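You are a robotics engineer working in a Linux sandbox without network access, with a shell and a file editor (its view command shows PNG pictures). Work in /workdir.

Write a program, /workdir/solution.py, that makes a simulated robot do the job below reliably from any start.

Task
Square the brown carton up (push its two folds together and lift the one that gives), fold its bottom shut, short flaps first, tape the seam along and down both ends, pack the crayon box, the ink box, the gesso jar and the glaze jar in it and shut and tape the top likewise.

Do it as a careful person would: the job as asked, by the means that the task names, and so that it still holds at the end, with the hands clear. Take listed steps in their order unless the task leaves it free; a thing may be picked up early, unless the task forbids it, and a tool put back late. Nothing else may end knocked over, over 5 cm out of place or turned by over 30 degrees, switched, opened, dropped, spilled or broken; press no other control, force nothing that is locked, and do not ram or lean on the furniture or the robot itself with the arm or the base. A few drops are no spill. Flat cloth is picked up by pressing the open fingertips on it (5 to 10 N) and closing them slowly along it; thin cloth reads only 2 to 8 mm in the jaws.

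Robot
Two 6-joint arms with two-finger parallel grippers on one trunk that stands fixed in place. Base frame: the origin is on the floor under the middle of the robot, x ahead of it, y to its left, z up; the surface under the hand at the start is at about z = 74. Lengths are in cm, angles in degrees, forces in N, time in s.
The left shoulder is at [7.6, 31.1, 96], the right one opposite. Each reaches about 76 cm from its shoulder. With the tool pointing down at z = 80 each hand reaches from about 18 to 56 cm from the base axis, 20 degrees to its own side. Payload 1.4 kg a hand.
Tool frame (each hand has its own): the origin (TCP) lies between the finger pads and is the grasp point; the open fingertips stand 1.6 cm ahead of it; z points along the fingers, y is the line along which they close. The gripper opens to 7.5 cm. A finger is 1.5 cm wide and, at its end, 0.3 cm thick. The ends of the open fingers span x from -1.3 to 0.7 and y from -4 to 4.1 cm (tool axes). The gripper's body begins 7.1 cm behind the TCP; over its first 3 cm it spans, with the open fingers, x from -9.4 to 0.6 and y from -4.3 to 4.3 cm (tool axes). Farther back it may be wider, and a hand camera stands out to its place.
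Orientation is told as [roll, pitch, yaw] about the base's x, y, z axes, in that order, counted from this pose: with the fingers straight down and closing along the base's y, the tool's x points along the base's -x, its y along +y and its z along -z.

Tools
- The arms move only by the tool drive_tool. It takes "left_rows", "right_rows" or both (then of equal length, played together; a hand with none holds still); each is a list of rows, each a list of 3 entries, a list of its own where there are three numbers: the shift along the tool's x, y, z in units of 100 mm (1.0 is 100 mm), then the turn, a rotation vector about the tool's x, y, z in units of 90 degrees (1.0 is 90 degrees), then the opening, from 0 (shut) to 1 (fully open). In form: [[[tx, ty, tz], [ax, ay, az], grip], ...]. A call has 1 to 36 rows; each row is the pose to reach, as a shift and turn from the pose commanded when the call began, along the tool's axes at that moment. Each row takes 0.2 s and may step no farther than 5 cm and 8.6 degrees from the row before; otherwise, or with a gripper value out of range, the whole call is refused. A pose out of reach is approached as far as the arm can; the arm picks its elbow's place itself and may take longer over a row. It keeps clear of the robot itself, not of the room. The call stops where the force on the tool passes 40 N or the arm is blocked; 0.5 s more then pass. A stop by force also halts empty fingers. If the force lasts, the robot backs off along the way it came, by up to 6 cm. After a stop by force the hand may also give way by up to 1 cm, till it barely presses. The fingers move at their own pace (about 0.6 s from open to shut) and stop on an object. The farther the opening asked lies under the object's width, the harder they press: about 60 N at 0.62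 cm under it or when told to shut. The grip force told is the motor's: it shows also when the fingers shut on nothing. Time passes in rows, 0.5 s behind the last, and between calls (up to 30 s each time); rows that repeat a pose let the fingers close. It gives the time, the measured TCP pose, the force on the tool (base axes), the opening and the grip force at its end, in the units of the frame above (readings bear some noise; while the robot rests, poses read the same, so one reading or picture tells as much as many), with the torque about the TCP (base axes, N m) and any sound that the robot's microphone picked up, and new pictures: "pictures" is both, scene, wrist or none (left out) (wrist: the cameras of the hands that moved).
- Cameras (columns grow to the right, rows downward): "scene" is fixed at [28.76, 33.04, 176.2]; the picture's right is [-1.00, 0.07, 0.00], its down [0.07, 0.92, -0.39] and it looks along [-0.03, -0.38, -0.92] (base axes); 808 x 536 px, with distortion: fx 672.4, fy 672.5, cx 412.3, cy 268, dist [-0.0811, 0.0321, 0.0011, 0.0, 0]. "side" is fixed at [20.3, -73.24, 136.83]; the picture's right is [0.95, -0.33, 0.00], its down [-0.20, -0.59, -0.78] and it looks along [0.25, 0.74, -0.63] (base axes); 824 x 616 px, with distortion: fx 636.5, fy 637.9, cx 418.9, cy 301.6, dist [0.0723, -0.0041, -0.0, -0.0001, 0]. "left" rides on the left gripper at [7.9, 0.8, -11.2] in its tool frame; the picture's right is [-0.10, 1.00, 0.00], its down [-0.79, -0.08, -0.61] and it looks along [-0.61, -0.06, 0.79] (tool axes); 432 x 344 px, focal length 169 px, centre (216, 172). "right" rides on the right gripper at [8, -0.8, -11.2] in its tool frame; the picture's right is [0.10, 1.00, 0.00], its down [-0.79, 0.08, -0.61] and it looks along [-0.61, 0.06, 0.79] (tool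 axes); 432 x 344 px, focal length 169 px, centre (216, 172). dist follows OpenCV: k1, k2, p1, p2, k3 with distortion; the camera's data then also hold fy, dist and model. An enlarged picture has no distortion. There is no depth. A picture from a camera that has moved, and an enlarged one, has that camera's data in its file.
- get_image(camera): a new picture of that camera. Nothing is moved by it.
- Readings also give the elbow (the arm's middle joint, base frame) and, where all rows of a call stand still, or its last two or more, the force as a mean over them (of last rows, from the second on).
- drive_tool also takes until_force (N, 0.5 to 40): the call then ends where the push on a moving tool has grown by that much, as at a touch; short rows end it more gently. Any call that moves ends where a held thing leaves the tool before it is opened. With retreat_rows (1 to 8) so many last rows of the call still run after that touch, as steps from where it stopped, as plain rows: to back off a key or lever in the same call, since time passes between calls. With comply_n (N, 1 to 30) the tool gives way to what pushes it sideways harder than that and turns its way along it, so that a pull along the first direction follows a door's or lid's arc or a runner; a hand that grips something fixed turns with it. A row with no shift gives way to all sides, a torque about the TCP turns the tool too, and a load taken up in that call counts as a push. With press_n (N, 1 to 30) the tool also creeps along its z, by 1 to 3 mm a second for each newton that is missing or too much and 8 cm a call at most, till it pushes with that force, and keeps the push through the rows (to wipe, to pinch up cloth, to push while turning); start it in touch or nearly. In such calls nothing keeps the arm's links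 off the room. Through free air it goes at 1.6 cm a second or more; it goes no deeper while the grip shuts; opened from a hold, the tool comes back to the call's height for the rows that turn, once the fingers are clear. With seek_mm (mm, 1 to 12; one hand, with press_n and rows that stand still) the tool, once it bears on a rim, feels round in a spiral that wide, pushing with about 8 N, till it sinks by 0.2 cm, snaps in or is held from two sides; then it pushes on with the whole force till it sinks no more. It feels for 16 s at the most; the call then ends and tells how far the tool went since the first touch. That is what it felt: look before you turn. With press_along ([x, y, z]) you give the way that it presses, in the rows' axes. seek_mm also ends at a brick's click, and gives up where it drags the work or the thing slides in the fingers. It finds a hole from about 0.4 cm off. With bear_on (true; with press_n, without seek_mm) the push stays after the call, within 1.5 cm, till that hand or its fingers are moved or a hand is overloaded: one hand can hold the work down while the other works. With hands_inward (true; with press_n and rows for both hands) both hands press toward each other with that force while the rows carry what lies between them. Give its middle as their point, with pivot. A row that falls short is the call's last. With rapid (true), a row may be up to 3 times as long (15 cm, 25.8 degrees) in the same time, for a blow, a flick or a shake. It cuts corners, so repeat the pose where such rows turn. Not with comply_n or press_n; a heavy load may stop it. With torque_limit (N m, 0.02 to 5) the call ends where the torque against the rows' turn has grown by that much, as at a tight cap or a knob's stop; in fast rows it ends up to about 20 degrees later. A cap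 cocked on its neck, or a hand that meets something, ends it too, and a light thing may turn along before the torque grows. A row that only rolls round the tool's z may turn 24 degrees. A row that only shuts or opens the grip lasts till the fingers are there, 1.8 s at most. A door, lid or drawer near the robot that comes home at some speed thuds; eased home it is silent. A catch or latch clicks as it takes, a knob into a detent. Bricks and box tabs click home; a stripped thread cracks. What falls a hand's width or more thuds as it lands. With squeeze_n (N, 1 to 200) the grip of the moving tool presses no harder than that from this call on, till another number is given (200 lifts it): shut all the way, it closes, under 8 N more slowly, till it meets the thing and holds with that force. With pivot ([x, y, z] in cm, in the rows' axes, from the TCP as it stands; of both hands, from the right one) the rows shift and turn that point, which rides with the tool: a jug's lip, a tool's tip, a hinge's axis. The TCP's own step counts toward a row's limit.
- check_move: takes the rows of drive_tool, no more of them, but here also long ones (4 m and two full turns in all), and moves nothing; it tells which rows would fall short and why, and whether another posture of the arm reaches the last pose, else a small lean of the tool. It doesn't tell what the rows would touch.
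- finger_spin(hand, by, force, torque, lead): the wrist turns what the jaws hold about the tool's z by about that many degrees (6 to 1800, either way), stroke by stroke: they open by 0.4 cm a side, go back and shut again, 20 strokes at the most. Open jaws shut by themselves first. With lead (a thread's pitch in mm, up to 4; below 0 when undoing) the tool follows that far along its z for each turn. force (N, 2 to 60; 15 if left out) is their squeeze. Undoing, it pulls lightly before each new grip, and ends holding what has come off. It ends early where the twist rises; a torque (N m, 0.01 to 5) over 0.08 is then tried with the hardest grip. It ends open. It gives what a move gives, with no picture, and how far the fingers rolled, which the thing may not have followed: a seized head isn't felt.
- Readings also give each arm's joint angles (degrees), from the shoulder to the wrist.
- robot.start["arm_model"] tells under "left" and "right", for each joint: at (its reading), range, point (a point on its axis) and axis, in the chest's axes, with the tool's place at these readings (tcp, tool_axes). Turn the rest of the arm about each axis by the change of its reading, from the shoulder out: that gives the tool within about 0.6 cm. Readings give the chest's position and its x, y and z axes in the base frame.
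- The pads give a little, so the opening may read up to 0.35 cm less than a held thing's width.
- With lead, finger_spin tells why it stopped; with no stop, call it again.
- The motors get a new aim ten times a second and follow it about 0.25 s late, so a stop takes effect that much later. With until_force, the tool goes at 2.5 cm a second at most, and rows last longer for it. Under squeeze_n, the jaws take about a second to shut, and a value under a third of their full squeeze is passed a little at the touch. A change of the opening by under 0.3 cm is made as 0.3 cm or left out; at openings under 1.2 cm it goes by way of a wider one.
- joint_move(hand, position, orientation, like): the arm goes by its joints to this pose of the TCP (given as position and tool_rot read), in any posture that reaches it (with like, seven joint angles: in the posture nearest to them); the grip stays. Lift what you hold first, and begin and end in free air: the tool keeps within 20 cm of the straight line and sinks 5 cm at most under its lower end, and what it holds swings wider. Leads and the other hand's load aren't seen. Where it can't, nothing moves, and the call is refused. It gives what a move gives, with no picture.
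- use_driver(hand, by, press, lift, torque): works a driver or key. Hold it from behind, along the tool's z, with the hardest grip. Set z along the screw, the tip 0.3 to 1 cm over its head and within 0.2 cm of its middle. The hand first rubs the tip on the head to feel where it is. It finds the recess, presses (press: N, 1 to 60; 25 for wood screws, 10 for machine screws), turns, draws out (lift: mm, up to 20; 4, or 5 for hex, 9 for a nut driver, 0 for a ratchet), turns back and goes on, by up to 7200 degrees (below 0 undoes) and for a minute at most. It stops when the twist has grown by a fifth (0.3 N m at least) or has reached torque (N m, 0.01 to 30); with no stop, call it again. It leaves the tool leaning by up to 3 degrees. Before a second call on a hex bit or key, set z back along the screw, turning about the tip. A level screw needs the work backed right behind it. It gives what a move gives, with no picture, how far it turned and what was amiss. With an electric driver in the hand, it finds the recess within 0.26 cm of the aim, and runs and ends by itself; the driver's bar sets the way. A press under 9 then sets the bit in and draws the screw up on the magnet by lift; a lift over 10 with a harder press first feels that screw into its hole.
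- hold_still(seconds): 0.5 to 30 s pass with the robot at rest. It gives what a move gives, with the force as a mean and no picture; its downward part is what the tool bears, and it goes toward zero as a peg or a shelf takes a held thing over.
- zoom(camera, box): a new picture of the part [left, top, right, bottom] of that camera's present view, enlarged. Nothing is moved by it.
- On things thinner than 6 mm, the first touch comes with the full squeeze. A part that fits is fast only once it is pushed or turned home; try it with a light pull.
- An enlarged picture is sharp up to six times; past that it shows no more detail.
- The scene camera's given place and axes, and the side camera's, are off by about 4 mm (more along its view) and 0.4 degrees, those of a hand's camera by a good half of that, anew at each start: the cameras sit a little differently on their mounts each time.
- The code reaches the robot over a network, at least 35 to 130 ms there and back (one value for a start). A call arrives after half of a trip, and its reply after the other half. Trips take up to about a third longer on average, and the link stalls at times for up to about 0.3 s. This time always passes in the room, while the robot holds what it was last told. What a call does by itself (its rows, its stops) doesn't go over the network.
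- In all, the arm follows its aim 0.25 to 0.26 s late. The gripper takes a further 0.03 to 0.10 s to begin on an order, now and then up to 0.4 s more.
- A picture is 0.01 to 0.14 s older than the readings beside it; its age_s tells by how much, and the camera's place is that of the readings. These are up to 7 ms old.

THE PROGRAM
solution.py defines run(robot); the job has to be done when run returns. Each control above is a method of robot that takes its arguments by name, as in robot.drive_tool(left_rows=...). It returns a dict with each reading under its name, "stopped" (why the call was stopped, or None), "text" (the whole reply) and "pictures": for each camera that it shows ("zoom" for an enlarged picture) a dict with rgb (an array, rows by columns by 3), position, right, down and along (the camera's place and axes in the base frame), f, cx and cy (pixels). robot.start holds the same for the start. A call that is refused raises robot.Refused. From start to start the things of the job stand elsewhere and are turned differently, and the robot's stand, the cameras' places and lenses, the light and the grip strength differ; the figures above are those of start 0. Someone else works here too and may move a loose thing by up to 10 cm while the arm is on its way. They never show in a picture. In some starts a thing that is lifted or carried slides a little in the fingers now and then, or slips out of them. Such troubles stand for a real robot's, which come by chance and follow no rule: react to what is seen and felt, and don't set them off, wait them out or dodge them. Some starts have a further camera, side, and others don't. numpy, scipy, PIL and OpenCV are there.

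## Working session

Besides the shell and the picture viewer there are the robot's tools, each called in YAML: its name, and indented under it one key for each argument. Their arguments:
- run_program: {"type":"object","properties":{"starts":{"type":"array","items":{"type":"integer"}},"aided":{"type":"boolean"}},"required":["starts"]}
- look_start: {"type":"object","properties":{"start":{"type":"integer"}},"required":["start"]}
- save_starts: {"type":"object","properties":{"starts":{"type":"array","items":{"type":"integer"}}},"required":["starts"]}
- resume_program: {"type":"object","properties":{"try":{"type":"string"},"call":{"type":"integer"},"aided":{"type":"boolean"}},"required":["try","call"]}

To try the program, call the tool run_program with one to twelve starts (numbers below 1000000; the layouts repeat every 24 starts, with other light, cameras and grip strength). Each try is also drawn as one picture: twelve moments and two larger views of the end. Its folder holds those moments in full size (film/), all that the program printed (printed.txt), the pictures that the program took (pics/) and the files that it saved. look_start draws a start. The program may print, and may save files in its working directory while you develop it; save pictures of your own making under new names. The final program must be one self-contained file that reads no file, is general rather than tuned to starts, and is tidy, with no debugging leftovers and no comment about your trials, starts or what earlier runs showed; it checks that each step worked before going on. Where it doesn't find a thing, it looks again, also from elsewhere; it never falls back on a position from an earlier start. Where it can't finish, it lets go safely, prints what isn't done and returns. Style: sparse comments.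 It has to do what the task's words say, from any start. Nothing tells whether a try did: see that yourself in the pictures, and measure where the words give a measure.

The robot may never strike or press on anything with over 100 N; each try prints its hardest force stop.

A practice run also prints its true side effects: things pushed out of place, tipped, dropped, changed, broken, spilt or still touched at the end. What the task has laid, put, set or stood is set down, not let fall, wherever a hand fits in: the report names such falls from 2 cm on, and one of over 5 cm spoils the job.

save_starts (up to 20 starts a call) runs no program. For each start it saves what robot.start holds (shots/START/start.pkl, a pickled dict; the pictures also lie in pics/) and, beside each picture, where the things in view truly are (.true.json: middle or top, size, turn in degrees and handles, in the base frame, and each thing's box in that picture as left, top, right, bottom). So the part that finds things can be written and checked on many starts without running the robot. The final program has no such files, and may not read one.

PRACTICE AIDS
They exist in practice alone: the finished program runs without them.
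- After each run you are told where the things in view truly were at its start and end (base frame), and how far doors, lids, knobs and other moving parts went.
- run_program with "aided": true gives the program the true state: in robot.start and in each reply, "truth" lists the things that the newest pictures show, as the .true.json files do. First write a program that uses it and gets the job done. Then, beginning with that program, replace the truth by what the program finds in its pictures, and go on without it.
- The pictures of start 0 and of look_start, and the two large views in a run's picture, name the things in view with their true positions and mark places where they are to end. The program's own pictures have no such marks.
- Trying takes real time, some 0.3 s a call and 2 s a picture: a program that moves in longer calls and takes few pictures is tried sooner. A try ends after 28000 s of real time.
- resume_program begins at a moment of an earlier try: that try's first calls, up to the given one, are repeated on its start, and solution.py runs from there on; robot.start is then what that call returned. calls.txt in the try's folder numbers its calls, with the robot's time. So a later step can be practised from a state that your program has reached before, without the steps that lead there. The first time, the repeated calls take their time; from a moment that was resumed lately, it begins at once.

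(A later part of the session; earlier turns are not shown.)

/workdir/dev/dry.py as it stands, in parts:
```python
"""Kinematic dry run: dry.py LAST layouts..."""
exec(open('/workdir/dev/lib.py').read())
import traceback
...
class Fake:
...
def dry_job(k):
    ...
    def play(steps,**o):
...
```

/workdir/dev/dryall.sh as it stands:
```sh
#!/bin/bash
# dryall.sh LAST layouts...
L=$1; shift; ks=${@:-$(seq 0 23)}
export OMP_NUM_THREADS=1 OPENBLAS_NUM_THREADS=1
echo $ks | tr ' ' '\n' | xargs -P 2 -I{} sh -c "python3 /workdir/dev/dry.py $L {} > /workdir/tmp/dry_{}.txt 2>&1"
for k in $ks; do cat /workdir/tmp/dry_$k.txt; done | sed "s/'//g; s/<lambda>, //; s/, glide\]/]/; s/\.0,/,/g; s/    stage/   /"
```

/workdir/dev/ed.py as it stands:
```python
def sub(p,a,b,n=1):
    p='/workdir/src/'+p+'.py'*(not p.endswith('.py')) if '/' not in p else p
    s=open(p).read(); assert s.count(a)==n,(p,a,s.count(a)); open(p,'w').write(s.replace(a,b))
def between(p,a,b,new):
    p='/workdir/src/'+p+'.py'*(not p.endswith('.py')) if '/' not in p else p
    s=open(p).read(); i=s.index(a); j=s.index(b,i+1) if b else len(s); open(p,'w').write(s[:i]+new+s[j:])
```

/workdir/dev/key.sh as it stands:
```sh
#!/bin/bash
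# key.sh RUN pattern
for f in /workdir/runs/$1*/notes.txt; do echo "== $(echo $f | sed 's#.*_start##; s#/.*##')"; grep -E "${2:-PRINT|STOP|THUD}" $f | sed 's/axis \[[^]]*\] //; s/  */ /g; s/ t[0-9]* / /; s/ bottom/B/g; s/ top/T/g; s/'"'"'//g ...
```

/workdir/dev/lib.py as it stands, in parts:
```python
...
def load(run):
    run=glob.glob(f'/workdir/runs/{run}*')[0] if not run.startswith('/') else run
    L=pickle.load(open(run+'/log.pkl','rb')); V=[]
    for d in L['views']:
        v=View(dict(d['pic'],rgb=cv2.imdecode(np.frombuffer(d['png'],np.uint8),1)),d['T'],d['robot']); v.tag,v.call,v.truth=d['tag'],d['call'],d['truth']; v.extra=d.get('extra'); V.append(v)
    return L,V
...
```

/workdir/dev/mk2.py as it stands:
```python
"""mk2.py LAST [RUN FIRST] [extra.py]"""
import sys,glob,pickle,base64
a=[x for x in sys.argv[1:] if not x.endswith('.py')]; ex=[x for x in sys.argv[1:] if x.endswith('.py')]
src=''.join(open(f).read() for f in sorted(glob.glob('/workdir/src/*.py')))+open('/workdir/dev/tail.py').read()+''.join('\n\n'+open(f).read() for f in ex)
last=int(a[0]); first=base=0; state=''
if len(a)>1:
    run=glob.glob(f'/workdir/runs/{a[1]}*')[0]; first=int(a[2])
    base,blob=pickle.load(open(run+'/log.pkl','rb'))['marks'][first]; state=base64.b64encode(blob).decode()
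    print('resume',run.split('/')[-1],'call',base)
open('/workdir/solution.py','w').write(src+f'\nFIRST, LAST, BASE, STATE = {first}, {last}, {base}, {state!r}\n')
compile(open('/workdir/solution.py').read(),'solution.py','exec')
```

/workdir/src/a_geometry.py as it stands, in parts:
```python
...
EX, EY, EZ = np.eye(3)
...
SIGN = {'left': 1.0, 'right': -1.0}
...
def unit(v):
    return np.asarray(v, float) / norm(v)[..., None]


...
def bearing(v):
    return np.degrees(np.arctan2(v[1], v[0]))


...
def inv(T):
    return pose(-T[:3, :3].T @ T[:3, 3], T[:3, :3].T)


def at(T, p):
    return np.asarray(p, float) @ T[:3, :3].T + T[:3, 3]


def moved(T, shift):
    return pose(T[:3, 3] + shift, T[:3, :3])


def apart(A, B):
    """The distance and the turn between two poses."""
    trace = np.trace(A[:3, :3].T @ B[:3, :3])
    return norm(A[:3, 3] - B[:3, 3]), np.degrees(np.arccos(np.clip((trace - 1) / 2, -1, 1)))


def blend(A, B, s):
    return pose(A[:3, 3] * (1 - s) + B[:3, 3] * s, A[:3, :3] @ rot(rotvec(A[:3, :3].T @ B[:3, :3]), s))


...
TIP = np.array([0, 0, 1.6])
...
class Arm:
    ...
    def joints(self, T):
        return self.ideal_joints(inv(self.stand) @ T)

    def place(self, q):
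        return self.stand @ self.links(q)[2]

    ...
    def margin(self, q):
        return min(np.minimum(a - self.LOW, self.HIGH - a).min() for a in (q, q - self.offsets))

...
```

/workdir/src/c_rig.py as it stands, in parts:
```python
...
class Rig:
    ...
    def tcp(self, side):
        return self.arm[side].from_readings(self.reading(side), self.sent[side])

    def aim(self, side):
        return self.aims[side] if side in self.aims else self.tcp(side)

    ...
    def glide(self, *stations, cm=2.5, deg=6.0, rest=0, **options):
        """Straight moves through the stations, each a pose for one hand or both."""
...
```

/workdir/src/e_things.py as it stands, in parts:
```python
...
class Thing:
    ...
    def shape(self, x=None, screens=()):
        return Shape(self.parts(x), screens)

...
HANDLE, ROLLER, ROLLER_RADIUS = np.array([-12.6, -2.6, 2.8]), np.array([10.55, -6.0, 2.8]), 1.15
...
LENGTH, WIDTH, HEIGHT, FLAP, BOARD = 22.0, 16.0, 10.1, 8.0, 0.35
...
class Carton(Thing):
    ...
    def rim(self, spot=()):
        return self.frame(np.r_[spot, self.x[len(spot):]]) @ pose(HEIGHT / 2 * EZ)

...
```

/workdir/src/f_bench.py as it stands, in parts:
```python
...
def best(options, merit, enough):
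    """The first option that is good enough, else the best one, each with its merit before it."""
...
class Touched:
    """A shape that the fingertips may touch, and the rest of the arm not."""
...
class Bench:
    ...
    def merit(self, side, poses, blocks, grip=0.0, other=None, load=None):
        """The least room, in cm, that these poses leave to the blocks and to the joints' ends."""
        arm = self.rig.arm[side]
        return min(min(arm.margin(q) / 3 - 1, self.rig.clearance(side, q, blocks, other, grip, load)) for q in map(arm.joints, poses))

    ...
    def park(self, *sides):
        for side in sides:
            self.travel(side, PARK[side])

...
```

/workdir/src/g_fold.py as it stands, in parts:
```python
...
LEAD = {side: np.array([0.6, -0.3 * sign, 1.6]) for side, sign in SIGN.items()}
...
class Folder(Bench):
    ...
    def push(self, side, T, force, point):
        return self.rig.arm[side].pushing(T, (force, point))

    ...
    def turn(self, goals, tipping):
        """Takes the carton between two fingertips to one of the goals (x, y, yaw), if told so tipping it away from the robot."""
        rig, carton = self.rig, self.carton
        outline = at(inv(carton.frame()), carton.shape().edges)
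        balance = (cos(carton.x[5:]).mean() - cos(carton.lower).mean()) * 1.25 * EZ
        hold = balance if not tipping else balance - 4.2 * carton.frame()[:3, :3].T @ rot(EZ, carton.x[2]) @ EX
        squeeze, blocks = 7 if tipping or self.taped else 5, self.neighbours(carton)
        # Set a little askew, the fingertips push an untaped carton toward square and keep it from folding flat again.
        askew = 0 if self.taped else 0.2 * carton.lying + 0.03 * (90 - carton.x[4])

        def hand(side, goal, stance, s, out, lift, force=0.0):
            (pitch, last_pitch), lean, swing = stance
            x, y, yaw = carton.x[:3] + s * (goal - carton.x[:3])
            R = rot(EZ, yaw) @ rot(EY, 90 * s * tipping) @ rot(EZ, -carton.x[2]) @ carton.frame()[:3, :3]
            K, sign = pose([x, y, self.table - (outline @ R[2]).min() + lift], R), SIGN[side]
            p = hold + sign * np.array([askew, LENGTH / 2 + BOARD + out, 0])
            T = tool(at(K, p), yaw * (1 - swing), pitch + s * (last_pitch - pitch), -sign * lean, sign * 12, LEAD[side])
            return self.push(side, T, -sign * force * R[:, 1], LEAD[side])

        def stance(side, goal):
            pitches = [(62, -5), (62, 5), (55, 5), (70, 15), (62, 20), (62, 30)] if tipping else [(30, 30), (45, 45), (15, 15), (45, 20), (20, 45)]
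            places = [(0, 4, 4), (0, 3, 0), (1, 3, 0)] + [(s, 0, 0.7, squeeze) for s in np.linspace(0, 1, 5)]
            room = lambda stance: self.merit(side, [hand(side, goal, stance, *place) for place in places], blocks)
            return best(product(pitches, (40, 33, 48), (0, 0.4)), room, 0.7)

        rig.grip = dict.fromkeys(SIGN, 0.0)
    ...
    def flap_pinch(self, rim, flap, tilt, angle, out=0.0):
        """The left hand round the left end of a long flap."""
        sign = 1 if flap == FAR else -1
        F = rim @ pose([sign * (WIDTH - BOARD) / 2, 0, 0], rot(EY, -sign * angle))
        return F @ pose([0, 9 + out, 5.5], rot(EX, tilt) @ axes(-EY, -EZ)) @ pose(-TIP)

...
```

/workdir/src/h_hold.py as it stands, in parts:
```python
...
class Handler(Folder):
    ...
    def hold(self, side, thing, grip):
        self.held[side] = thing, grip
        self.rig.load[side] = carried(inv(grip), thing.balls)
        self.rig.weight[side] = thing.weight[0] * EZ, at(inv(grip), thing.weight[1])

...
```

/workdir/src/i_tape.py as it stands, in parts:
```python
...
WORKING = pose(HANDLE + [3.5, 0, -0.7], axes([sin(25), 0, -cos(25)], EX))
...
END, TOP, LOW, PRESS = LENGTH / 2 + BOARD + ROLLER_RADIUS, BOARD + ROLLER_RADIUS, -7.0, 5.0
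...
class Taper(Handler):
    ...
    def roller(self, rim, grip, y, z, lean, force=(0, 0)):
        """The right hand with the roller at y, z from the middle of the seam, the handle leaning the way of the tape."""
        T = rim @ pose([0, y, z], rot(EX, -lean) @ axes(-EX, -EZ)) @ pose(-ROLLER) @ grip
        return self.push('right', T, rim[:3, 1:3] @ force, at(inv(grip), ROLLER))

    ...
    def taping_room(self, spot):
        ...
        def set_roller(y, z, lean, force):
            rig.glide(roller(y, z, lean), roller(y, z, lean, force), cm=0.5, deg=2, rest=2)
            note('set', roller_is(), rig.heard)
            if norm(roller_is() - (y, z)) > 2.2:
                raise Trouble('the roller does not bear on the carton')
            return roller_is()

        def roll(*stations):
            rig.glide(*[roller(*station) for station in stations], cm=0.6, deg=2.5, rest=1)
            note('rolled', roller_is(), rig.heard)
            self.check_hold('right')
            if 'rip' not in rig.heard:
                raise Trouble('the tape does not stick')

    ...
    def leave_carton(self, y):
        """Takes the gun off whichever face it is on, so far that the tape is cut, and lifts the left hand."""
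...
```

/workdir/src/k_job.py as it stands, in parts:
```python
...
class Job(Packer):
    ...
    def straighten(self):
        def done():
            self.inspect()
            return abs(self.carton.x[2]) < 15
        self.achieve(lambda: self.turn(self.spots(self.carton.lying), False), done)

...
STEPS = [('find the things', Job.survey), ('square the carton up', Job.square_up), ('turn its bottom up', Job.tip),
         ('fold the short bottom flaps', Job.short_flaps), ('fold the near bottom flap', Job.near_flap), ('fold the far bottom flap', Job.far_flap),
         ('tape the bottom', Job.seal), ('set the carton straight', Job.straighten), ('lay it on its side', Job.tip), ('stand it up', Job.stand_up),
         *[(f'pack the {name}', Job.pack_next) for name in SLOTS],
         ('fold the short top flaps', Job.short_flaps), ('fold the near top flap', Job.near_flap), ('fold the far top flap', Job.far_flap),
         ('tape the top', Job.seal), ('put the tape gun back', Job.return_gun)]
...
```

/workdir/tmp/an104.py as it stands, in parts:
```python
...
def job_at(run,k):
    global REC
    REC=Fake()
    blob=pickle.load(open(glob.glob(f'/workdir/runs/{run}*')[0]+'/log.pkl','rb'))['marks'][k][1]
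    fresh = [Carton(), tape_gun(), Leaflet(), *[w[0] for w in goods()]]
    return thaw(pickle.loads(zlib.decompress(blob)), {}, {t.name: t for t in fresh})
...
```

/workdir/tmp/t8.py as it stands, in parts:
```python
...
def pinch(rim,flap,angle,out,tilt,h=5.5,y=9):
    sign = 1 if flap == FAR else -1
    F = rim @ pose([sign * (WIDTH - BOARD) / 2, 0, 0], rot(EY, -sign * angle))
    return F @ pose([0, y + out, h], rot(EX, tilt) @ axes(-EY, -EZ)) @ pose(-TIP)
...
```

```bash
cd /workdir; cp -r src tmp/src_bak6; cat dev/ed.py; python3 - <<'E'
import sys; sys.path.insert(0,'/workdir/dev')
from ed import sub
sub('g_fold','''        # Set a little askew, the fingertips push an untaped carton toward square and keep it from folding flat again.
        askew = 0 if self.taped else 0.2 * carton.lying + 0.03 * (90 - carton.x[4])
''','''        # Set askew, the fingertips are nearer on a turned carton, and keep an untaped one from folding flat again.
        askew = 0.06 * carton.x[2] * (carton.x[2] > 25) if self.taped else 0.2 * carton.lying + 0.03 * (90 - carton.x[4])
        inward, walls = unit([askew * self.taped, LENGTH / 2, 0]), [Touched(carton.shape())]
''')
sub('g_fold','''-sign * force * R[:, 1], LEAD[side])''','''-sign * force * R @ inward, LEAD[side])''')
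sub('g_fold','''            room = lambda stance: self.merit(side, [hand(side, goal, stance, *place) for place in places], blocks)
            return best(product(pitches, (40, 33, 48), (0, 0.4)), room, 0.7)
''','''            room = lambda stance: min(self.merit(side, [hand(side, goal, stance, *place) for place in places], blocks),
                                      self.merit(side, [hand(side, goal, stance, 0, 1.4, 0)], walls))
            return best(product(pitches, (40, 33, 48), (0, 0.4) if tipping else (0, 0.4, 0.6, 0.85)), room, 0.7)
''')
E
sed -n 1,200p src/g_fold.py | grep -n "askew" 
cat > tmp/mc_turn.py <<'E'
import sys; A=sys.argv[1:]; sys.argv=['x']
__name__='mc'
exec(open('/workdir/dev/dry.py').read())
rng=np.random.default_rng(0)
for k in map(int,A):
    j=dry_job(k)
    for j.stage in range(1,7): STEPS[j.stage][1](j)
    x0=j.carton.x.copy(); j.stage=7
    for trial in range(5):
        j.carton.x=x0.copy(); j.carton.x[:3]+=[(0,0,0),(1.5,-1.5,4),(3,-2,5),(-2,2,-5),(-3,-2,5)][trial]; x=j.carton.x[:3].copy(); j.worst={}
        j.park(*SIGN)
        out=[]; note=lambda *a:out.append(a)
        t0=time.time()
        try: j.straighten()
        except Trouble as e: out.append(str(e))
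        print(k,x.round(),out,'%.1f'%j.worst.get((7,'take the carton'),[-9])[0],'cpu %.0f'%(time.time()-t0)); 
E
python3 tmp/mc_turn.py 8 21 0 2 | sed "s/'stances', array//"
```

```text
def sub(p,a,b,n=1):
    p='/workdir/src/'+p+'.py'*(not p.endswith('.py')) if '/' not in p else p
    s=open(p).read(); assert s.count(a)==n,(p,a,s.count(a)); open(p,'w').write(s.replace(a,b))
def between(p,a,b,new):
    p='/workdir/src/'+p+'.py'*(not p.endswith('.py')) if '/' not in p else p
    s=open(p).read(); i=s.index(a); j=s.index(b,i+1) if b else len(s); open(p,'w').write(s[:i]+new+s[j:])
103:        # Set askew, the fingertips are nearer on a turned carton, and keep an untaped one from folding flat again.
104:        askew = 0.06 * carton.x[2] * (carton.x[2] > 25) if self.taped else 0.2 * carton.lying + 0.03 * (90 - carton.x[4])
105:        inward, walls = unit([askew * self.taped, LENGTH / 2, 0]), [Touched(carton.shape())]
112:            p = hold + sign * np.array([askew, LENGTH / 2 + BOARD + out, 0])
8 [ 44. -19.  45.] [(([ 46., -19.,   0.]), ((30, 30), 40, 0), ((30, 30), 48, 0.85))] 1.8 cpu 1
8 [ 46. -20.  49.] [(([ 46., -19.,   0.]), ((30, 30), 40, 0), ((45, 45), 48, 0.85))] 0.4 cpu 4
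8 [ 47. -21.  50.] [(([ 46., -19.,   0.]), ((30, 30), 40, 0), ((45, 45), 48, 0.85))] 0.4 cpu 4
8 [ 42. -17.  40.] [(([ 46., -19.,   0.]), ((30, 30), 40, 0), ((30, 30), 40, 0.6))] 1.4 cpu 0
8 [ 41. -21.  50.] [(([ 46., -19.,   0.]), ((30, 30), 40, 0.85), ((30, 30), 48, 0.85))] 0.8 cpu 1
21 [ 45. -18.  45.] [(([ 46. , -17.5,   0. ]), ((30, 30), 40, 0), ((30, 30), 48, 0.85))] 1.8 cpu 0
21 [ 46. -19.  49.] [(([ 46. , -17.5,   0. ]), ((30, 30), 40, 0), ((45, 45), 48, 0.85))] 0.4 cpu 4
21 [ 48. -20.  50.] [(([ 46. , -17.5,   0. ]), ((30, 30), 40, 0), ((45, 45), 48, 0.85))] 0.4 cpu 4
21 [ 43. -16.  40.] [(([ 46. , -17.5,   0. ]), ((30, 30), 40, 0), ((30, 30), 40, 0.6))] 1.8 cpu 0
21 [ 42. -20.  50.] [(([ 46. , -17.5,   0. ]), ((30, 30), 40, 0.4), ((30, 30), 48, 0.85))] 0.8 cpu 0
0 [ 37. -22.  35.] [(([ 40. , -11.5,   0. ]), ((30, 30), 40, 0.85), ((30, 30), 40, 0.6))] 0.8 cpu 0
0 [ 38. -24.  39.] [(([ 40. , -11.5,   0. ]), ((30, 30), 40, 0.85), ((30, 30), 40, 0.6))] 1.2 cpu 0
0 [ 40. -24.  40.] [(([ 40. , -11.5,   0. ]), ((30, 30), 40, 0.4), ((30, 30), 40, 0.85))] 0.8 cpu 0
0 [ 35. -20.  30.] [(([ 40. , -11.5,   0. ]), ((30, 30), 33, 0), ((30, 30), 40, 0.4))] 1.4 cpu 0
0 [ 34. -24.  40.] [(([ 40. , -11.5,   0. ]), ((30, 30), 33, 0), ((30, 30), 40, 0.6))] 1.4 cpu 0
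2 [ 45. -16.  45.] [(([ 46. , -11.5,   0. ]), ((30, 30), 40, 0), ((30, 30), 40, 0.6))] 1.6 cpu 0
2 [ 46. -18.  49.] [(([ 46. , -11.5,   0. ]), ((30, 30), 40, 0), ((30, 30), 48, 0.85))] 1.2 cpu 1
2 [ 48. -18.  50.] [(([ 46. , -11.5,   0. ]), ((30, 30), 40, 0), ((45, 45), 48, 0.85))] 0.4 cpu 4
2 [ 43. -14.  40.] [(([ 46. , -11.5,   0. ]), ((30, 30), 40, 0), ((30, 30), 40, 0.4))] 1.7 cpu 0
2 [ 42. -18.  50.] [(([ 46. , -11.5,   0. ]), ((30, 30), 40, 0.6), ((30, 30), 40, 0.6))] 0.9 cpu 0
```

```bash
cd /workdir; python3 - <<'E'
import sys; sys.path.insert(0,'/workdir/dev')
from ed import sub, between
sub('g_fold','''askew = 0.06 * carton.x[2] * (carton.x[2] > 25) if self.taped''','''askew = 0.06 * carton.x[2] * (not tipping) if self.taped''')
sub('c_rig','''        steps = spaced({side: self.aim(side) for side in SIGN}, stations, cm, deg)
        self.play(steps + steps[-1:] * rest, **options)
''','''        steps = [{side: self.aim(side) for side in SIGN}]
        for step in spaced(steps[0], stations, cm, deg):
            # A stretched arm has to swing its elbow far for a short step, and would stray if it hurried.
            last = steps[-1]
            swing = max(abs(self.arm[side].joints(T) - self.arm[side].joints(last[side]))[:3].max() for side, T in step.items())
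            steps += between(last, step, int(swing / (4 * cm)) + 1)
        self.play(steps[1:] + steps[-1:] * rest, **options)
''')
between('c_rig','def spaced(','class Rig','''def between(last, station, count):
    return [{side: blend(last[side], T, (i + 1) / count) for side, T in station.items()} for i in range(count)]


def spaced(last, stations, cm, deg):
    """Steps of at most that size from the hands' last poses through the stations."""
    steps = []
    for station in stations:
        steps += between(last, station, int((np.array([apart(last[side], T) for side, T in station.items()]) / [cm, deg]).max()) + 1)
        last = station
    return steps


''')
sub('g_fold','''        pinch = lambda angle, out=0.0: {'left': self.flap_pinch(carton.rim(), flap, chosen, angle, out)}
''','''        pinch = lambda angle, out=0.0: {'left': self.flap_pinch(carton.rim(), flap, chosen, angle, out)}
        bending = lambda angle: {'left': self.push('left', pinch(angle)['left'], -3 * EZ, TIP)}
''')
sub('g_fold','''rig.glide(*map(pinch, np.linspace(first, 47, 8)), cm=0.7)''','''rig.glide(*map(bending, np.linspace(first, 47, 8)), cm=0.7)''')
sub('g_fold','''rig.glide(*map(pinch, np.linspace(47 if holding else first, 78, 8)), cm=0.7)''','''rig.glide(*map(bending, np.linspace(47 if holding else first, 78, 8)), cm=0.7)''')
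E
grep -n "between" src/*.py; python3 dev/mk2.py 6 064_start93 5; W=200 dev/key.sh 064_start93 '.' | tail -22
```

```text
src/a_geometry.py:87:    """The distance and the turn between two poses."""
src/c_rig.py:7:def between(last, station, count):
src/c_rig.py:15:        steps += between(last, station, int((np.array([apart(last[side], T) for side, T in station.items()]) / [cm, deg]).max()) + 1)
src/c_rig.py:88:            steps += between(last, step, int(swing / (4 * cm)) + 1)
src/g_fold.py:97:        """Takes the carton between two fingertips to one of the goals (x, y, yaw), if told so tipping it away from the robot."""
resume 064_start93 call 122
#231 3, in far_flap
 self.achieve(lambda: self.fold_long_flap(FAR, self.taping_spot), done)
 ~~~~~~~~~~~~^^^^^^^^^^^^^^^^^^^^^^^^^^^^^^^^^^^^^^^^^^^^^^^^^^^^^^^^^^
 File "solution.py", line 1798, in achieve
 if self.insist(done):
 ~~~~~~~~~~~^^^^^^
 File "solution.py", line 1788, in insist
 return act()
 File "solution.py", line 1851, in done
 self.inspect(LONG)
 ~~~~~~~~~~~~^^^^^^
 File "solution.py", line 1070, in inspect
 self.see(carton, 2, views)
 ~~~~~~~~^^^^^^^^^^^^^^^^^^
 File "solution.py", line 1991, in see2
 views = see(self, thing, *a, **k)
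 File "solution.py", line 1036, in see
 self.discover(thing, views + [self.rig.view(scene)])
 ~~~~~~~~~~~~~^^^^^^^^^^^^^^^^^^^^^^^^^^^^^^^^^^^^^^^^^
 File "solution.py", line 973, in discover
 raise Trouble(fthe {thing.name} is not to be seen)
<run_path>.Trouble: the carton is not to be seen
```

resume_program:
  try: "064_start93"
  call: 122
  aided: true

```text
start 93: the program ran to its end; ended at 646 s after 136 calls; force stops 0; side effects: none; picture: runs/067_start93/film.png
truly, at the start (base frame, cm): brown carton middle [49.9, -16.7, 74.2], turned -81.0 degrees; crayon box middle [56.3, 9.9, 75.2], turned -92.0 degrees; brown carton inside top [45.5, -17.4, 82.3], turned -81.0 degrees; ink box middle [66.6, 10.0, 75.8], turned 35.0 degrees; gesso jar middle [46.0, 0.6, 76.0], turned 60.0 degrees; glaze jar middle [43.8, 10.7, 76.0], turned -28.0 degrees; brown carton left bottom flap middle [40.8, -15.1, 74.8], turned to 0.0 degrees (shut 90.0, open 0.0); brown carton front bottom flap middle [40.9, -18.2, 74.2], turned to 0.0 degrees (shut 90.0, open 0.0); brown carton left wall middle [49.4, -13.8, 74.8], turned to 2.0 degrees (shut 90.0, open 0.0); brown carton back bottom flap middle [43.4, -34.0, 75.1], turned to 0.0 degrees (shut 90.0, open 0.0); brown carton right bottom flap middle [44.2, -36.9, 74.5], turned to -0.0 degrees (shut 90.0, open 0.0); brown carton back wall middle [52.4, -32.5, 75.1], turned to 178.0 degrees (shut 90.0, open 0.0); brown carton left top flap middle [58.1, -12.4, 74.8], turned to 0.0 degrees (shut 90.0, open 0.0); brown carton front top flap middle [58.9, -15.3, 74.2], turned to 0.0 degrees (shut 90.0, open 0.0); brown carton right wall middle [52.9, -35.5, 74.5], turned to 2.0 degrees (shut 90.0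, open 0.0); brown carton back top flap middle [61.4, -31.1, 75.1], turned to 0.0 degrees (shut 90.0, open 0.0)
truly, at the end (base frame, cm): brown carton middle [41.2, -25.7, 87.1], turned -42.0 degrees; crayon box middle [56.3, 9.9, 75.2], turned -92.0 degrees; brown carton inside top [46.7, -19.6, 91.6], turned -42.0 degrees; ink box middle [66.6, 10.0, 75.8], turned 35.0 degrees; gesso jar middle [46.0, 0.6, 76.0], turned 60.0 degrees; glaze jar middle [43.8, 10.7, 76.0], turned -28.0 degrees; brown carton left bottom flap middle [41.5, -15.1, 91.8], turned to 90.0 degrees (shut 90.0, open 0.0); brown carton left wall middle [38.6, -12.2, 87.1], turned to 88.4 degrees (shut 90.0, open 0.0); brown carton back bottom flap middle [49.8, -16.9, 92.2], turned to 90.3 degrees (shut 90.0, open 0.0); brown carton front bottom flap middle [43.9, -22.7, 92.2], turned to 90.2 degrees (shut 90.0, open 0.0); brown carton back wall middle [52.5, -13.9, 87.1], turned to 91.6 degrees (shut 90.0, open 0.0); brown carton left top flap middle [38.6, -12.3, 78.4], turned to 0.9 degrees (shut 90.0, open 0.0); brown carton right bottom flap middle [52.2, -24.5, 91.8], turned to 90.0 degrees (shut 90.0, open 0.0); brown carton back top flap middle [52.5, -13.8, 78.0], turned to -0.7 degrees (shut 90.0, open 0.0); brown carton right wall middle [55.1, -27.3, 87.1], turned to 88.4 degrees (shut 90.0, open 0.0); red tape gun middle [52.5, -47.0, 76.9], turned 38.0 degrees
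truly, parts that move: brown carton left bottom flap turns from 90 (shut) to 0 (open) degrees: 0 at the start, 0 to 90 on the way, 90 at the end; brown carton front bottom flap turns from 90 (shut) to 0 (open) degrees: 0 at the start, 0 to 90.3 on the way, 90.2 at the end; brown carton left wall turns from 90 (shut) to 0 (open) degrees: 2 at the start, 2 to 89.9 on the way, 88.4 at the end; brown carton back bottom flap turns from 90 (shut) to 0 (open) degrees: 0 at the start, -1.2 to 90.3 on the way, 90.3 at the end; brown carton right bottom flap turns from 90 (shut) to 0 (open) degrees: -0 at the start, -0 to 90 on the way, 90 at the end; brown carton back wall turns from 90 (shut) to 0 (open) degrees: 178 at the start, 90.1 to 178 on the way, 91.6 at the end; brown carton left top flap turns from 90 (shut) to 0 (open) degrees: 0 at the start, 0 to 1 on the way, 0.9 at the end; brown carton front top flap turns from 90 (shut) to 0 (open) degrees: 0 at the start, 0 to 2.2 on the way, 2.2 at the end
ok 258 646 567
```

```bash
cd /workdir; W=170 dev/key.sh 067 'PRINT|STOP|THUD|see carton|tilt|hold' ; python3 dev/mk2.py 9 064_start104 7; cat runs/064_start82/printed.txt | tail -3;  W=170 dev/key.sh 064_start82 'PRINT|STOP|THUD|inside|fallen|== 1[0-4]'
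```

```text
== 93
#126 see carton [ 46.3 -19.55 -3.45 74. 92.2 -2. 70. 42. 74. ] q 0.42 3 true [ 47.05 -18.9 87.1 ] age 0 corner 87.60 yaw -93.00 tilt 90 {frontB: 41, rightB: 83, leftB: 88
#126 . tilt 20 [ 46. -20.5 50. ]
#140 see carton [ 46. -20.7 48.95 74. 90.4 42. 70. 34. 74. ] q 0.43 3 true [ 46.75 -20.1 87.1 ] age 0 corner 89.60 yaw -41.00 tilt 90 {frontB: 35, rightB: 86, leftB: 86, 
#166 see carton [ 46. -20.7 48.95 74. 90.4 42. 70. 34. 74. ] q 0.45 2 true [ 46.75 -20.1 87.1 ] age 0 corner 89.60 yaw -41.00 tilt 90 {frontB: 35, rightB: 86, leftB: 86, 
#172 . hold [-0.17 5.15 0.05]
#175 !a pose is out of reach of the right arm.
#188 see carton [ 42.7 -17.3 38.3 74. 90. 42. 70. 34. 74. ] q 0.31 3 true [ 43.45 -16.65 87.1 ] age 0 corner 89.90 yaw -52.00 tilt 90 {frontB: 52, rightB: 87, leftB: 87, 
#193 see carton [ 42.7 -17.25 38.6 74. 90.4 50. 70. 50. 70. ] q 0.45 3 true [ 43.45 -16.65 87.1 ] age 0 corner 89.90 yaw -52.00 tilt 90 {frontB: 52, rightB: 87, leftB: 87
#203 see carton [ 46.2 -20.25 47.45 74. 91.4 50. 70. 50. 70. ] q 0.43 3 true [ 46.9 -19.55 87.1 ] age 0 corner 88.40 yaw -42.00 tilt 90 {frontB: 51, rightB: 88, leftB: 88
#216 see carton [ 46.2 -20.25 47.6 74. 91.6 50. 70. 50. 70. ] q 0.45 2 true [ 46.9 -19.55 87.1 ] age 0 corner 88.40 yaw -42.00 tilt 90 {frontB: 51, rightB: 88, leftB: 88,
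#222 . hold [-0.24 5.07 -0. ]
#231 . hold [6.54 8.82 0.01]
#256 see carton [ 46.15 -20.45 47.6 74. 91.8 90. 90. 90. 90. ] q 0.43 3 true [ 46.85 -19.75 87.1 ] age 0 corner 88.40 yaw -42.00 tilt 90 {frontB: 90, rightB: 90, leftB: 9
resume 064_start104 call 228
ok 658 1448 2762
== 82
#260 == 10 pack the crayon box
#303 . inside crayon box 0.72 0.65
#303 == 11 pack the ink box
#337 !the fingers missed the ink box.
#368 STOP stopped in row 5 (right hand): the held thing left the tool
#368 !a move was cut short: stopped in row 5 (right hand): the held thing left the tool
#376 . fallen [(array([ 41.05, 7.19, -113.5 , 73.35]), 0.6841425417640974), (array([ 40.8 , 7.39, -114. , 73.35]), 0.41220688239763764)]
#390 STOP stopped in row 13 (right hand): the held thing left the tool
#390 THUD drive_tool
#390 !a move was cut short: stopped in row 13 (right hand): the held thing left the tool
#398 . fallen [(array([ 43.03, -2.37, -62.5 , 73.35]), 0.38799764704274436), (array([ 42.93, -2.47, -64. , 73.35]), 0.5091301494420047)]
#443 . inside ink box 0.24 1.00
#443 . inside ink box 0.73 1.07
#443 == 12 pack the gesso jar
#472 STOP stopped in row 7 (right hand): the held thing left the tool
#472 THUD drive_tool
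#472 !a move was cut short: stopped in row 7 (right hand): the held thing left the tool
#480 . fallen [(array([ 45.16, 4.18, -40. , 73.35]), 0.6752228198703439), (array([45.71, -7.42, 19. , 73.35]), 0.21292078719996335)]
#509 . inside gesso jar 0.86 0.59
#509 == 13 pack the glaze jar
#535 . inside glaze jar 0.88 0.49
#535 == 14 fold the shortT flaps
```

```bash
cd /workdir; sed -n '/^#166/,/^#232/p' runs/067_start93/notes.txt | cut -c1-170; sed -n '/^#160/,/^#200/p' runs/064_start76/notes.txt | cut -c1-170; sed -n '168,182p' runs/067_start93/calls.txt | cut -c1-200
```

```text
#166 t415   see carton [ 46.   -20.7   48.95  74.    90.4   42.    70.    34.    74.  ] q 0.45 2 true [ 46.75 -20.1   87.1 ] axis [0. 0. 1.] age 0 corner 89.60 yaw -41.00
#169 t415    . gauge [ 0.3  -0.1   0.05  0.15 -0.6   0.75 -0.8 ] [0.5  0.14 0.94] 3
#172 t426    . hold [-0.17  5.15  0.05]
#174 t431    . set [-12.93  -7.01] 
#175 t435    . rolled [-12.4   -0.78] rip, rip
#175 t435 PRINT Trying again: a pose is out of reach of the right arm.
#188 t459   see carton [ 42.7 -17.3  38.3  74.   90.   42.   70.   34.   74. ] q 0.31 3 true [ 43.45 -16.65  87.1 ] axis [0. 0. 1.] age 0 corner 89.90 yaw -52.00 tilt 90 
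#188 t459    . make room -1.56 [ 46.  -20.5  50. ] 3.09
#193 t474   see carton [ 42.7  -17.25  38.6   74.    90.4   50.    70.    50.    70.  ] q 0.45 3 true [ 43.45 -16.65  87.1 ] axis [0. 0. 1.] age 0 corner 89.90 yaw -52.00
#193 t474    . stances [ 46.  -20.5  50. ] ((30, 30), 40, 0) ((30, 30), 40, 0.85)
#203 t498   see carton [ 46.2  -20.25  47.45  74.    91.4   50.    70.    50.    70.  ] q 0.43 3 true [ 46.9  -19.55  87.1 ] axis [0. 0. 1.] age 0 corner 88.40 yaw -42.00
#207 t513   see tape gun [ 54.11 -45.02  36.4   74.  ] q 0.67 2 handle [ 45.51 -54.59] true [ 46.  -54.   76.9] 36.00 0
#216 t535   see carton [ 46.2  -20.25  47.6   74.    91.6   50.    70.    50.    70.  ] q 0.45 2 true [ 46.9  -19.55  87.1 ] axis [0. 0. 1.] age 0 corner 88.40 yaw -42.00
#219 t535    . gauge [ 0.2   0.    0.   -0.3  -1.05  0.45 -1.2 ] [0.55 0.13 0.88] 3
#222 t547    . hold [-0.24  5.07 -0.  ]
#224 t551    . set [-13.09  -7.05] 
#225 t555    . rolled [-12.59  -0.94] rip, rip
#227 t563    . set [-9.81  1.18] rip
#228 t566    . rolled [-3.8   1.21] rip, rip
#231 t574    . hold [6.54 8.82 0.01]
#233 t587    . rolled [9.95 1.31] rip, rip, rip, riprip, rip, rip
#235 t593    . set [12.67 -2.01] rip
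#236 t596    . rolled [12.56 -6.61] rip
#241 t602    . cut 8 snap
#256 t640   see carton [ 46.15 -20.45  47.6   74.    91.8   90.    90.    90.    90.  ] q 0.43 3 true [ 46.85 -19.75  87.1 ] axis [0. 0. 1.] age 0 corner 88.40 yaw -42.00
#258 t646   poor fit carton [ 46.4  -20.9   49.85  74.    90.6   90.    90.    90.    90.  ] 0.00
#258 t646    . tape [0.73 0.72 0.74 0.73 0.73 0.69 0.69 0.69 0.68  nan  nan]
#160 t420   see tape gun [ 67.5  -40.6   -3.    73.55] q 0.60 2 handle [ 54.78 -42.54] true [ 55.  -42.6  76.9] -3.00 0
#171 t441   see tape gun [ 60.31 -36.77  35.2   73.55] q 0.64 2 handle [ 51.51 -46.16] true [ 52.  -46.5  76.9] 36.00 0
#171 t441 PRINT Trying again: a pose is out of reach of the right arm.
#176 t453   see carton [ 45.4  -16.    44.7   73.55  90.    42.    70.    42.    74.  ] q 0.37 3 true [ 46.   -16.15  87.1 ] axis [0. 0. 1.] age 0 corner 89.80 yaw -45.00
#180 t466   see tape gun [ 60.26 -36.77  35.6   73.55] q 0.62 2 handle [ 51.53 -46.22] true [ 52.  -46.5  76.9] 36.00 0
#191 t486   see tape gun [ 60.16 -36.67  36.2   73.55] q 0.65 2 handle [ 51.53 -46.21] true [ 52.  -46.6  76.9] 36.00 0
#200 t509   see carton [ 45.4  -16.    45.45  73.55  90.4   42.    70.    42.    70.  ] q 0.42 2 true [ 46.   -16.15  87.1 ] axis [0. 0. 1.] age 0 corner 89.80 yaw -45.00
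168 418.4 s zoom
169 418.4 s zoom
170 421.1 s drive_tool
171 422.3 s drive_tool
172 426.4 s drive_tool
173 427.6 s drive_tool
174 430.9 s drive_tool
175 434.9 s drive_tool
176 435.8 s drive_tool
177 438.0 s drive_tool
178 444.0 s drive_tool
179 445.4 s drive_tool
180 447.3 s drive_tool
181 448.2 s drive_tool
182 449.4 s drive_tool
```

resume_program:
  try: "064_start104"
  call: 228
  aided: true

```text
start 104: the program ran to its end; ended at 684 s after 46 calls; force stops 0; side effects: none; picture: runs/068_start104/film.png
truly, at the start (base frame, cm): brown carton middle [54.0, -18.5, 74.2], turned -90.0 degrees; crayon box middle [53.5, 2.5, 75.2], turned -87.0 degrees; brown carton inside top [49.5, -18.5, 82.3], turned -90.0 degrees; ink box middle [65.6, 0.9, 75.8], turned -54.0 degrees; gesso jar middle [45.6, -1.1, 76.0], turned -52.0 degrees; glaze jar middle [45.2, 9.5, 76.0], turned -74.0 degrees; brown carton left bottom flap middle [45.3, -15.5, 74.8], turned to 0.0 degrees (shut 90.0, open 0.0); brown carton front bottom flap middle [44.9, -18.5, 74.2], turned to 0.0 degrees (shut 90.0, open 0.0); brown carton back bottom flap middle [44.9, -34.5, 75.1], turned to 0.0 degrees (shut 90.0, open 0.0); brown carton left wall middle [54.0, -15.5, 74.8], turned to 2.0 degrees (shut 90.0, open 0.0); brown carton back wall middle [54.0, -34.5, 75.1], turned to 178.0 degrees (shut 90.0, open 0.0); brown carton left top flap middle [62.7, -15.5, 74.8], turned to 0.0 degrees (shut 90.0, open 0.0); brown carton front top flap middle [63.1, -18.5, 74.2], turned to 0.0 degrees (shut 90.0, open 0.0)
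truly, at the end (base frame, cm): brown carton middle [53.0, -18.6, 79.2], turned -76.0 degrees; crayon box middle [53.5, 2.5, 75.2], turned -87.0 degrees; brown carton inside top [45.0, -20.6, 74.8], turned -76.0 degrees; ink box middle [65.6, 0.9, 75.8], turned -54.0 degrees; gesso jar middle [45.6, -1.1, 76.0], turned -52.0 degrees; glaze jar middle [45.2, 9.5, 76.0], turned -74.0 degrees; brown carton left top flap middle [42.3, -9.8, 88.0], turned to 0.2 degrees (shut 90.0, open 0.0); brown carton back top flap middle [37.2, -22.7, 88.4], turned to 1.2 degrees (shut 90.0, open 0.0); brown carton right top flap middle [47.8, -31.4, 88.0], turned to 1.5 degrees (shut 90.0, open 0.0); brown carton front top flap middle [52.9, -18.6, 88.4], turned to 0.8 degrees (shut 90.0, open 0.0); brown carton left wall middle [42.3, -9.8, 79.2], turned to 89.7 degrees (shut 90.0, open 0.0); brown carton back wall middle [37.1, -22.7, 79.2], turned to 90.3 degrees (shut 90.0, open 0.0); brown carton right wall middle [47.8, -31.5, 79.2], turned to 89.7 degrees (shut 90.0, open 0.0); brown carton left bottom flap middle [43.3, -13.8, 74.6], turned to 89.8 degrees (shut 90.0, open 0.0); brown carton back bottom flap middle [41.1, -21.7, 74.2], turned to 90.1 degrees (shut 90.0, open 0.0); brown carton right bottom flap middle [46.8, -27.6, 74.6], turned to 89.8 degrees (shut 90.0, open 0.0)
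truly, parts that move: brown carton left bottom flap turns from 90 (shut) to 0 (open) degrees: 0 at the start, 0 to 123.4 on the way, 89.8 at the end; brown carton front bottom flap turns from 90 (shut) to 0 (open) degrees: 0 at the start, -0.8 to 90.3 on the way, 90.1 at the end; brown carton back bottom flap turns from 90 (shut) to 0 (open) degrees: 0 at the start, -0.9 to 90.3 on the way, 90.1 at the end; brown carton left wall turns from 90 (shut) to 0 (open) degrees: 2 at the start, 2 to 135 on the way, 89.7 at the end; brown carton back wall turns from 90 (shut) to 0 (open) degrees: 178 at the start, 45 to 178 on the way, 90.3 at the end; brown carton left top flap turns from 90 (shut) to 0 (open) degrees: 0 at the start, 0 to 0.2 on the way, 0.2 at the end; brown carton front top flap turns from 90 (shut) to 0 (open) degrees: 0 at the start, -0.1 to 1.8 on the way, 0.8 at the end; brown carton back top flap turns from 90 (shut) to 0 (open) degrees: 0 at the start, -0.7 to 3.1 on the way, 1.2 at the end
ok 274 684 211
```

```bash
cd /workdir; cat > tmp/an93.py <<'E'
exec(open('/workdir/tmp/an104.py').read().split("if __name__")[0])
j=job_at('067_start93',6); c=j.carton; arm=j.rig.arm['right']
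print(c.x, arm.offsets, j.taping_room(c.x[:3]))
j.hold('right',j.gun,WORKING)
for st in [(-END-5,LOW,0),(-END-1.5,LOW,0),(-END,LOW,0),(-END,LOW,0,(PRESS,0)),(-12.9,-0.7,0,(PRESS,0)),(-12.9,-0.7,0),(-12.9,0,0,(1.5,0)),(-12.9,TOP+0.3,0),(-END-2.5,4,0),(-10,TOP+0.6,0),(-10,TOP,0,(0,-7.5)),(-3,TOP,0,(0,-7.5))]:
    q=arm.joints(j.roller(c.rim(),WORKING,*st)); print(st,q.round(),round(arm.margin(q),1))
L=pickle.load(open('/workdir/runs/067_start93/log.pkl','rb'))['log']
for r in L:
    if 171<r['call']<183: print(r['call'],r['right_joint angles'],r['right_position'],r['right_contact_force'])
E
python3 tmp/an93.py
```

```text
[ 46.   -20.7   48.95  74.    90.4   42.    70.    34.    74.  ] [ 0.5   0.79 -0.7   1.06  2.3  -3.24] 2.2651375895261645
(-17.5, -7.0, 0) [-16.  45.  46.  48.  35. -42.] 21.7
(-14.0, -7.0, 0) [-14.  34.  64.  39.  36. -40.] 31.8
(-12.5, -7.0, 0) [-13.  30.  70.  36.  37. -39.] 32.4
(-12.5, -7.0, 0, (5.0, 0)) [-13.  30.  71.  43.  32. -31.] 27.7
(-12.9, -0.7, 0, (5.0, 0)) [-13.  36.  47.  61.  32. -32.] 22.8
(-12.9, -0.7, 0) [-14.  35.  47.  54.  37. -39.] 22.6
(-12.9, 0, 0, (1.5, 0)) [-14.  37.  43.  59.  35. -37.] 18.9
(-12.9, 1.8, 0) [-14.  42.  30.  65.  37. -39.] 5.5
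(-15.0, 4, 0) [-15.  29.  34.  74.  36. -41.] 9.8
(-10, 2.1, 0) [-12.  30.  49.  56.  38. -37.] 24.7
(-10, 1.5, 0, (0, -7.5)) [-12.  30.  52.  56.  41. -39.] 28.1
(-3, 1.5, 0, (0, -7.5)) [ -7.  12.  77.  45.  45. -33.] 40.3
172 [-16.5, 43.9, 0.0, 45.0, 47.0, 31.7, -38.6] [62.44, -33.47, 105.89] [-0.6, -0.3, -3.8]
173 [-15.0, 34.2, 0.0, 60.9, 40.4, 32.4, -37.3] [59.78, -31.35, 105.95] [2.4, -0.9, -3.0]
174 [-14.2, 29.7, 0.0, 68.1, 36.6, 32.8, -34.9] [58.42, -30.2, 106.01] [5.3, -4.9, -3.0]
175 [-14.3, 36.8, 0.0, 41.6, 57.4, 32.6, -34.6] [58.44, -30.28, 112.18] [1.9, -2.7, -6.0]
176 [-14.3, 36.8, 0.0, 41.6, 57.4, 32.6, -34.6] [58.44, -30.28, 112.18] [1.5, -4.0, -6.8]
177 [-14.2, 36.8, 0.0, 41.6, 62.9, 29.2, -28.9] [56.26, -28.77, 112.01] [1.3, -0.8, -2.9]
178 [-41.6, 43.0, 0.0, 84.6, 44.5, 62.6, 107.5] [48.85, -52.77, 85.27] [1.2, -1.4, -3.8]
179 [-41.4, 49.3, 0.0, 88.1, 34.4, 62.5, 107.8] [48.92, -52.67, 79.38] [0.4, -0.2, -3.4]
180 [-41.4, 52.4, 0.0, 88.6, 31.0, 62.5, 107.8] [48.92, -52.63, 76.99] [-0.2, -0.8, -2.4]
181 [-41.4, 52.3, 0.0, 88.9, 30.6, 62.8, 108.0] [48.83, -52.68, 76.89] [1.3, -1.8, 3.2]
182 [-41.4, 52.6, 0.0, 88.2, 31.6, 63.2, 107.7] [48.8, -52.73, 76.83] [-0.2, -0.8, 1.3]
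```

```bash
cd /workdir; python3 - <<'E'
import sys; sys.path.insert(0,'/workdir/dev')
from ed import sub, between
sub('a_geometry','''        return self.place(q + (self.GIVE + self.FLEX) * torque)
''','''        return self.place(q + (self.GIVE + self.FLEX) * torque) @ inv(self.stand @ U) @ T
''')
sub('i_tape','''(-END, LOW, 0, (PRESS, 0)), (-END - 2.5, 4, 0),
''','''(-END, LOW, 0, (PRESS, 0)), (-END - 0.5, 0.5, 0), (-END - 2.5, 4, 15),
''')
sub('i_tape','''            rig.glide(roller(y, 0, 0, (1.5, 0)), roller(y, TOP + 0.3, 0), roller(-LENGTH / 2 + 1, TOP + 0.6, 0), cm=0.6, deg=2)
            z = set_roller(-LENGTH / 2 + 1, TOP, 0, (0, -1.5 * PRESS))[1]
            roll((-LENGTH / 2 + 1, z, 0, (0, -1.5 * PRESS)), (-3, z, 0, (0.5, -1.5 * PRESS)))
''','''            rig.glide(roller(y, 0, 0, (1.5, 0)), roller(y, TOP + 0.3, 8), roller(-LENGTH / 2 + 1, TOP + 0.6, 0), cm=0.6, deg=2)
            z = set_roller(-LENGTH / 2 + 1, TOP, 0, (0, -1.5 * PRESS))[1]
            roll((-LENGTH / 2 + 1, z, 0, (0, -1.5 * PRESS)), (-3, z, 0, (0.5, -1.5 * PRESS)))
''')
sub('i_tape','''            self.leave_carton(roller_is()[0])
''','''            self.leave_carton()
''')
between('i_tape','    def leave_carton(',None,'''    def leave_carton(self):
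        """Takes the gun off whichever face it is on, so far that the tape is cut, and lifts the left hand."""
        rig, rim, grip = self.rig, self.carton.rim(), self.held['right'][1]
        roller = lambda *where: {'right': self.roller(rim, grip, *where)}
        gun = inv(rim) @ rig.tcp('right') @ inv(grip)
        (_, y, z), lean = at(gun, ROLLER), max(bearing(-gun[2:0:-1, 0]), 15)
        y += 2 * np.sign(y) * (abs(y) > LENGTH / 2)
        rig.glide({'right': rig.tcp('right')}, roller(y, z, lean), cm=1)
        rig.glide({'left': rig.tcp('left')}, {'left': moved(rig.tcp('left'), 4 * EZ)}, cm=1.5)
        self.park('left')
        rig.glide(roller(y, 4, lean), roller(0, 10, 10), cm=2)
''')
E
python3 - <<'E'
exec(open('/workdir/tmp/an104.py').read().split("if __name__")[0])
j=job_at('067_start93',6); c=j.carton; arm=j.rig.arm['right']
j.hold('right',j.gun,WORKING)
for lean in (0,10,55):
    gun=inv(c.rim())@j.roller(c.rim(),WORKING,3,2,lean)@inv(WORKING); print(at(gun,ROLLER),bearing(-gun[2:0:-1,0]))
for st in [(-END-5,LOW,0),(-END-0.5,0.5,0),(-END-2.5,4,15),(-12.9,TOP+0.3,8),(-14.9,-0.7,15),(-10,TOP+0.6,0)]:
    q=arm.joints(j.roller(c.rim(),WORKING,*st)); print(st,q.round(),round(arm.margin(q),1))
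print(j.taping_room(c.x[:3]))
E
dev/dryall.sh 18 | tail -70
```

```text
[0. 3. 2.] -1.7986698620609773e-15
[-0.  3.  2.] 10.000000000000002
[-0.  3.  2.] 54.999999999999986
(-17.5, -7.0, 0) [-16.  45.  46.  48.  35. -42.] 21.7
(-13.0, 0.5, 0) [-14.  38.  39.  59.  36. -39.] 15.1
(-15.0, 4, 15) [-10.  21.  59.  46.  44. -44.] 35.3
(-12.9, 1.8, 8) [-11.  24.  58.  47.  41. -41.] 34.5
(-14.9, -0.7, 15) [-10.  17.  76.  33.  44. -44.] 39.9
(-10, 2.1, 0) [-12.  30.  49.  56.  38. -37.] 24.7
0.8371497574773255
0 calls 309 time 799 cpu 17 [[40,-12,0],[37,-22,35],[40,-22,10],[37,-20,35]] l:ink l>40,3(17)
    9 take the carton 0.2 [40, -22, 10]
    9 margin r 3.2 [[-21, 6, 172, -41, 25, -35.0], [turn]]
1 calls 322 time 813 cpu 12 [[41,-12,0],[41,-16,45],[43,-19,20],[41,-16,45]] l:cra l>47,15(6) l:ink l>47,6(14)
    1 gess -0.1 [square]
    1 tape 0.1 [square]
2 calls 322 time 811 cpu 11 [[46,-12,0],[46,-16,50],[45,-20,15],[46,-16,45]] l:cra l>52,0(14) l:ink l>55,3(17)
    1 tape 0.1 [square]
    6 end 0.0 
3 calls 322 time 807 cpu 12 [[41,-12,0],[41,-16,45],[44,-18,20],[41,-13,45]] l:cra l>41,6(8) l:ink l>41,6(8)
4 calls 348 time 880 cpu 12 [[46,-12,0],[46,-16,45],[44,-19,20],[46,-13,50]] l:cra l>43,3(5) l:ink l>46,3(8) l:ges l>43,3(5) l:gla l>43,3(5)
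    6 end 0.1 
5 calls 309 time 781 cpu 11 [[41,-13,0],[40,-16,45],[41,-20,10],[40,-16,40]] l:gla l>39,3(11)
    1 tape -0.1 [square]
6 calls 322 time 814 cpu 12 [[41,-12,0],[41,-16,45],[43,-19,20],[40,-16,40]] l:cra l>49,3(17) l:ink l>49,6(17)
    1 gess -0.6 [square]
7 calls 309 time 781 cpu 11 [[41,-14,0],[40,-16,45],[40,-22,10],[40,-16,40]] l:ink l>44,6(10)
    1 gess -0.6 [square]
8 calls 322 time 819 cpu 15 [[46,-19,0],[46,-22,50],[45,-24,10],[46,-16,45]] l:cra l>55,-3(14) l:ink l>55,6(5)
    1 cray -0.2 [square]
    1 gess -0.5 [square]
    1 tape 0.1 [square]
    6 end 0.0 
9 calls 322 time 809 cpu 12 [[42,-12,0],[42,-16,45],[43,-19,20],[42,-14,45]] l:cra l>45,6(11) l:ink l>45,6(11)
    1 gess -0.6 [square]
    1 tape -0.1 [square]
10 calls 335 time 843 cpu 13 [[42,-12,0],[42,-16,45],[44,-18,20],[42,-14,45]] l:cra l>39,6(5) l:ink l>39,6(5) l:ges l>39,3(5)
    1 tape -0.4 [square]
11 calls 322 time 811 cpu 11 [[42,-14,0],[42,-16,45],[42,-20,10],[42,-16,45]] l:cra l>48,3(13) l:ink l>48,3(13)
    1 gess 0.2 [square]
12 calls 309 time 787 cpu 11 [[43,-16,0],[41,-16,45],[40,-22,10],[41,-16,45]] l:ink l>42,3(12)
13 calls 309 time 782 cpu 11 [[41,-12,0],[41,-16,45],[42,-20,10],[41,-16,45]] l:ink l>40,3(11)
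    1 cray 0.3 [square]
14 calls 322 time 820 cpu 12 [[45,-12,0],[45,-16,45],[44,-19,20],[45,-14,45]] l:cra l>42,3(5) l:ink l>45,3(8)
15 calls 309 time 779 cpu 12 [[41,-12,0],[41,-16,45],[45,-18,20],[40,-14,45]] l:ink l>39,6(11)
    1 gess -0.3 [square]
    11 margin r 3.6 [[16, 33, 66, 84, 55, -95.0], [hover, travel, travel]]
16 calls 335 time 841 cpu 11 [[41,-12,0],[41,-16,45],[43,-19,15],[41,-14,45]] l:cra l>41,3(8) l:ink l>41,3(8) l:ges l>41,3(8)
    1 cray 0.2 [square]
17 calls 309 time 784 cpu 10 [[41,-13,0],[41,-16,45],[42,-20,15],[41,-16,45]] l:gla l>41,3(8)
    1 cray -0.2 [square]
    1 ink  -1.0 [square]
    1 tape 0.0 [square]
18 calls 322 time 818 cpu 11 [[47,-12,0],[47,-16,50],[43,-19,20],[47,-14,50]] l:cra l>50,3(11) l:ink l>50,6(11)
    1 gess -0.4 [square]
    1 tape 0.1 [square]
    6 end 0.0 
19 calls 296 time 755 cpu 9 [[41,-19,0],[41,-20,50],[41,-22,10],[41,-16,45]]
    1 tape -0.6 [square]
    6 end 0.1 
20 calls 322 time 808 cpu 11 [[41,-12,0],[41,-16,45],[44,-19,15],[41,-16,45]] l:cra l>39,3(11) l:ink l>39,3(11)
21 calls 322 time 813 cpu 15 [[46,-18,0],[46,-20,45],[45,-24,10],[46,-16,45]] l:cra l>52,9(6) l:ink l>52,9(6)
    1 take the folds 0.1 [-4, 22, 35]
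    1 gess -0.0 [square]
    6 end 0.0 
22 calls 335 time 844 cpu 12 [[41,-12,0],[41,-16,45],[44,-18,20],[41,-14,45]] l:cra l>41,3(8) l:ink l>50,6(17) l:gla l>41,3(8)
    1 gess -0.1 [square]
    1 tape -0.4 [square]
23 calls 309 time 784 cpu 10 [[42,-13,0],[42,-16,45],[42,-20,10],[42,-16,45]] l:ink l>48,3(12)
    1 gess -0.3 [square]
```

```bash
cd /workdir; python3 dev/mk2.py 18
```

```text
(no output)
```

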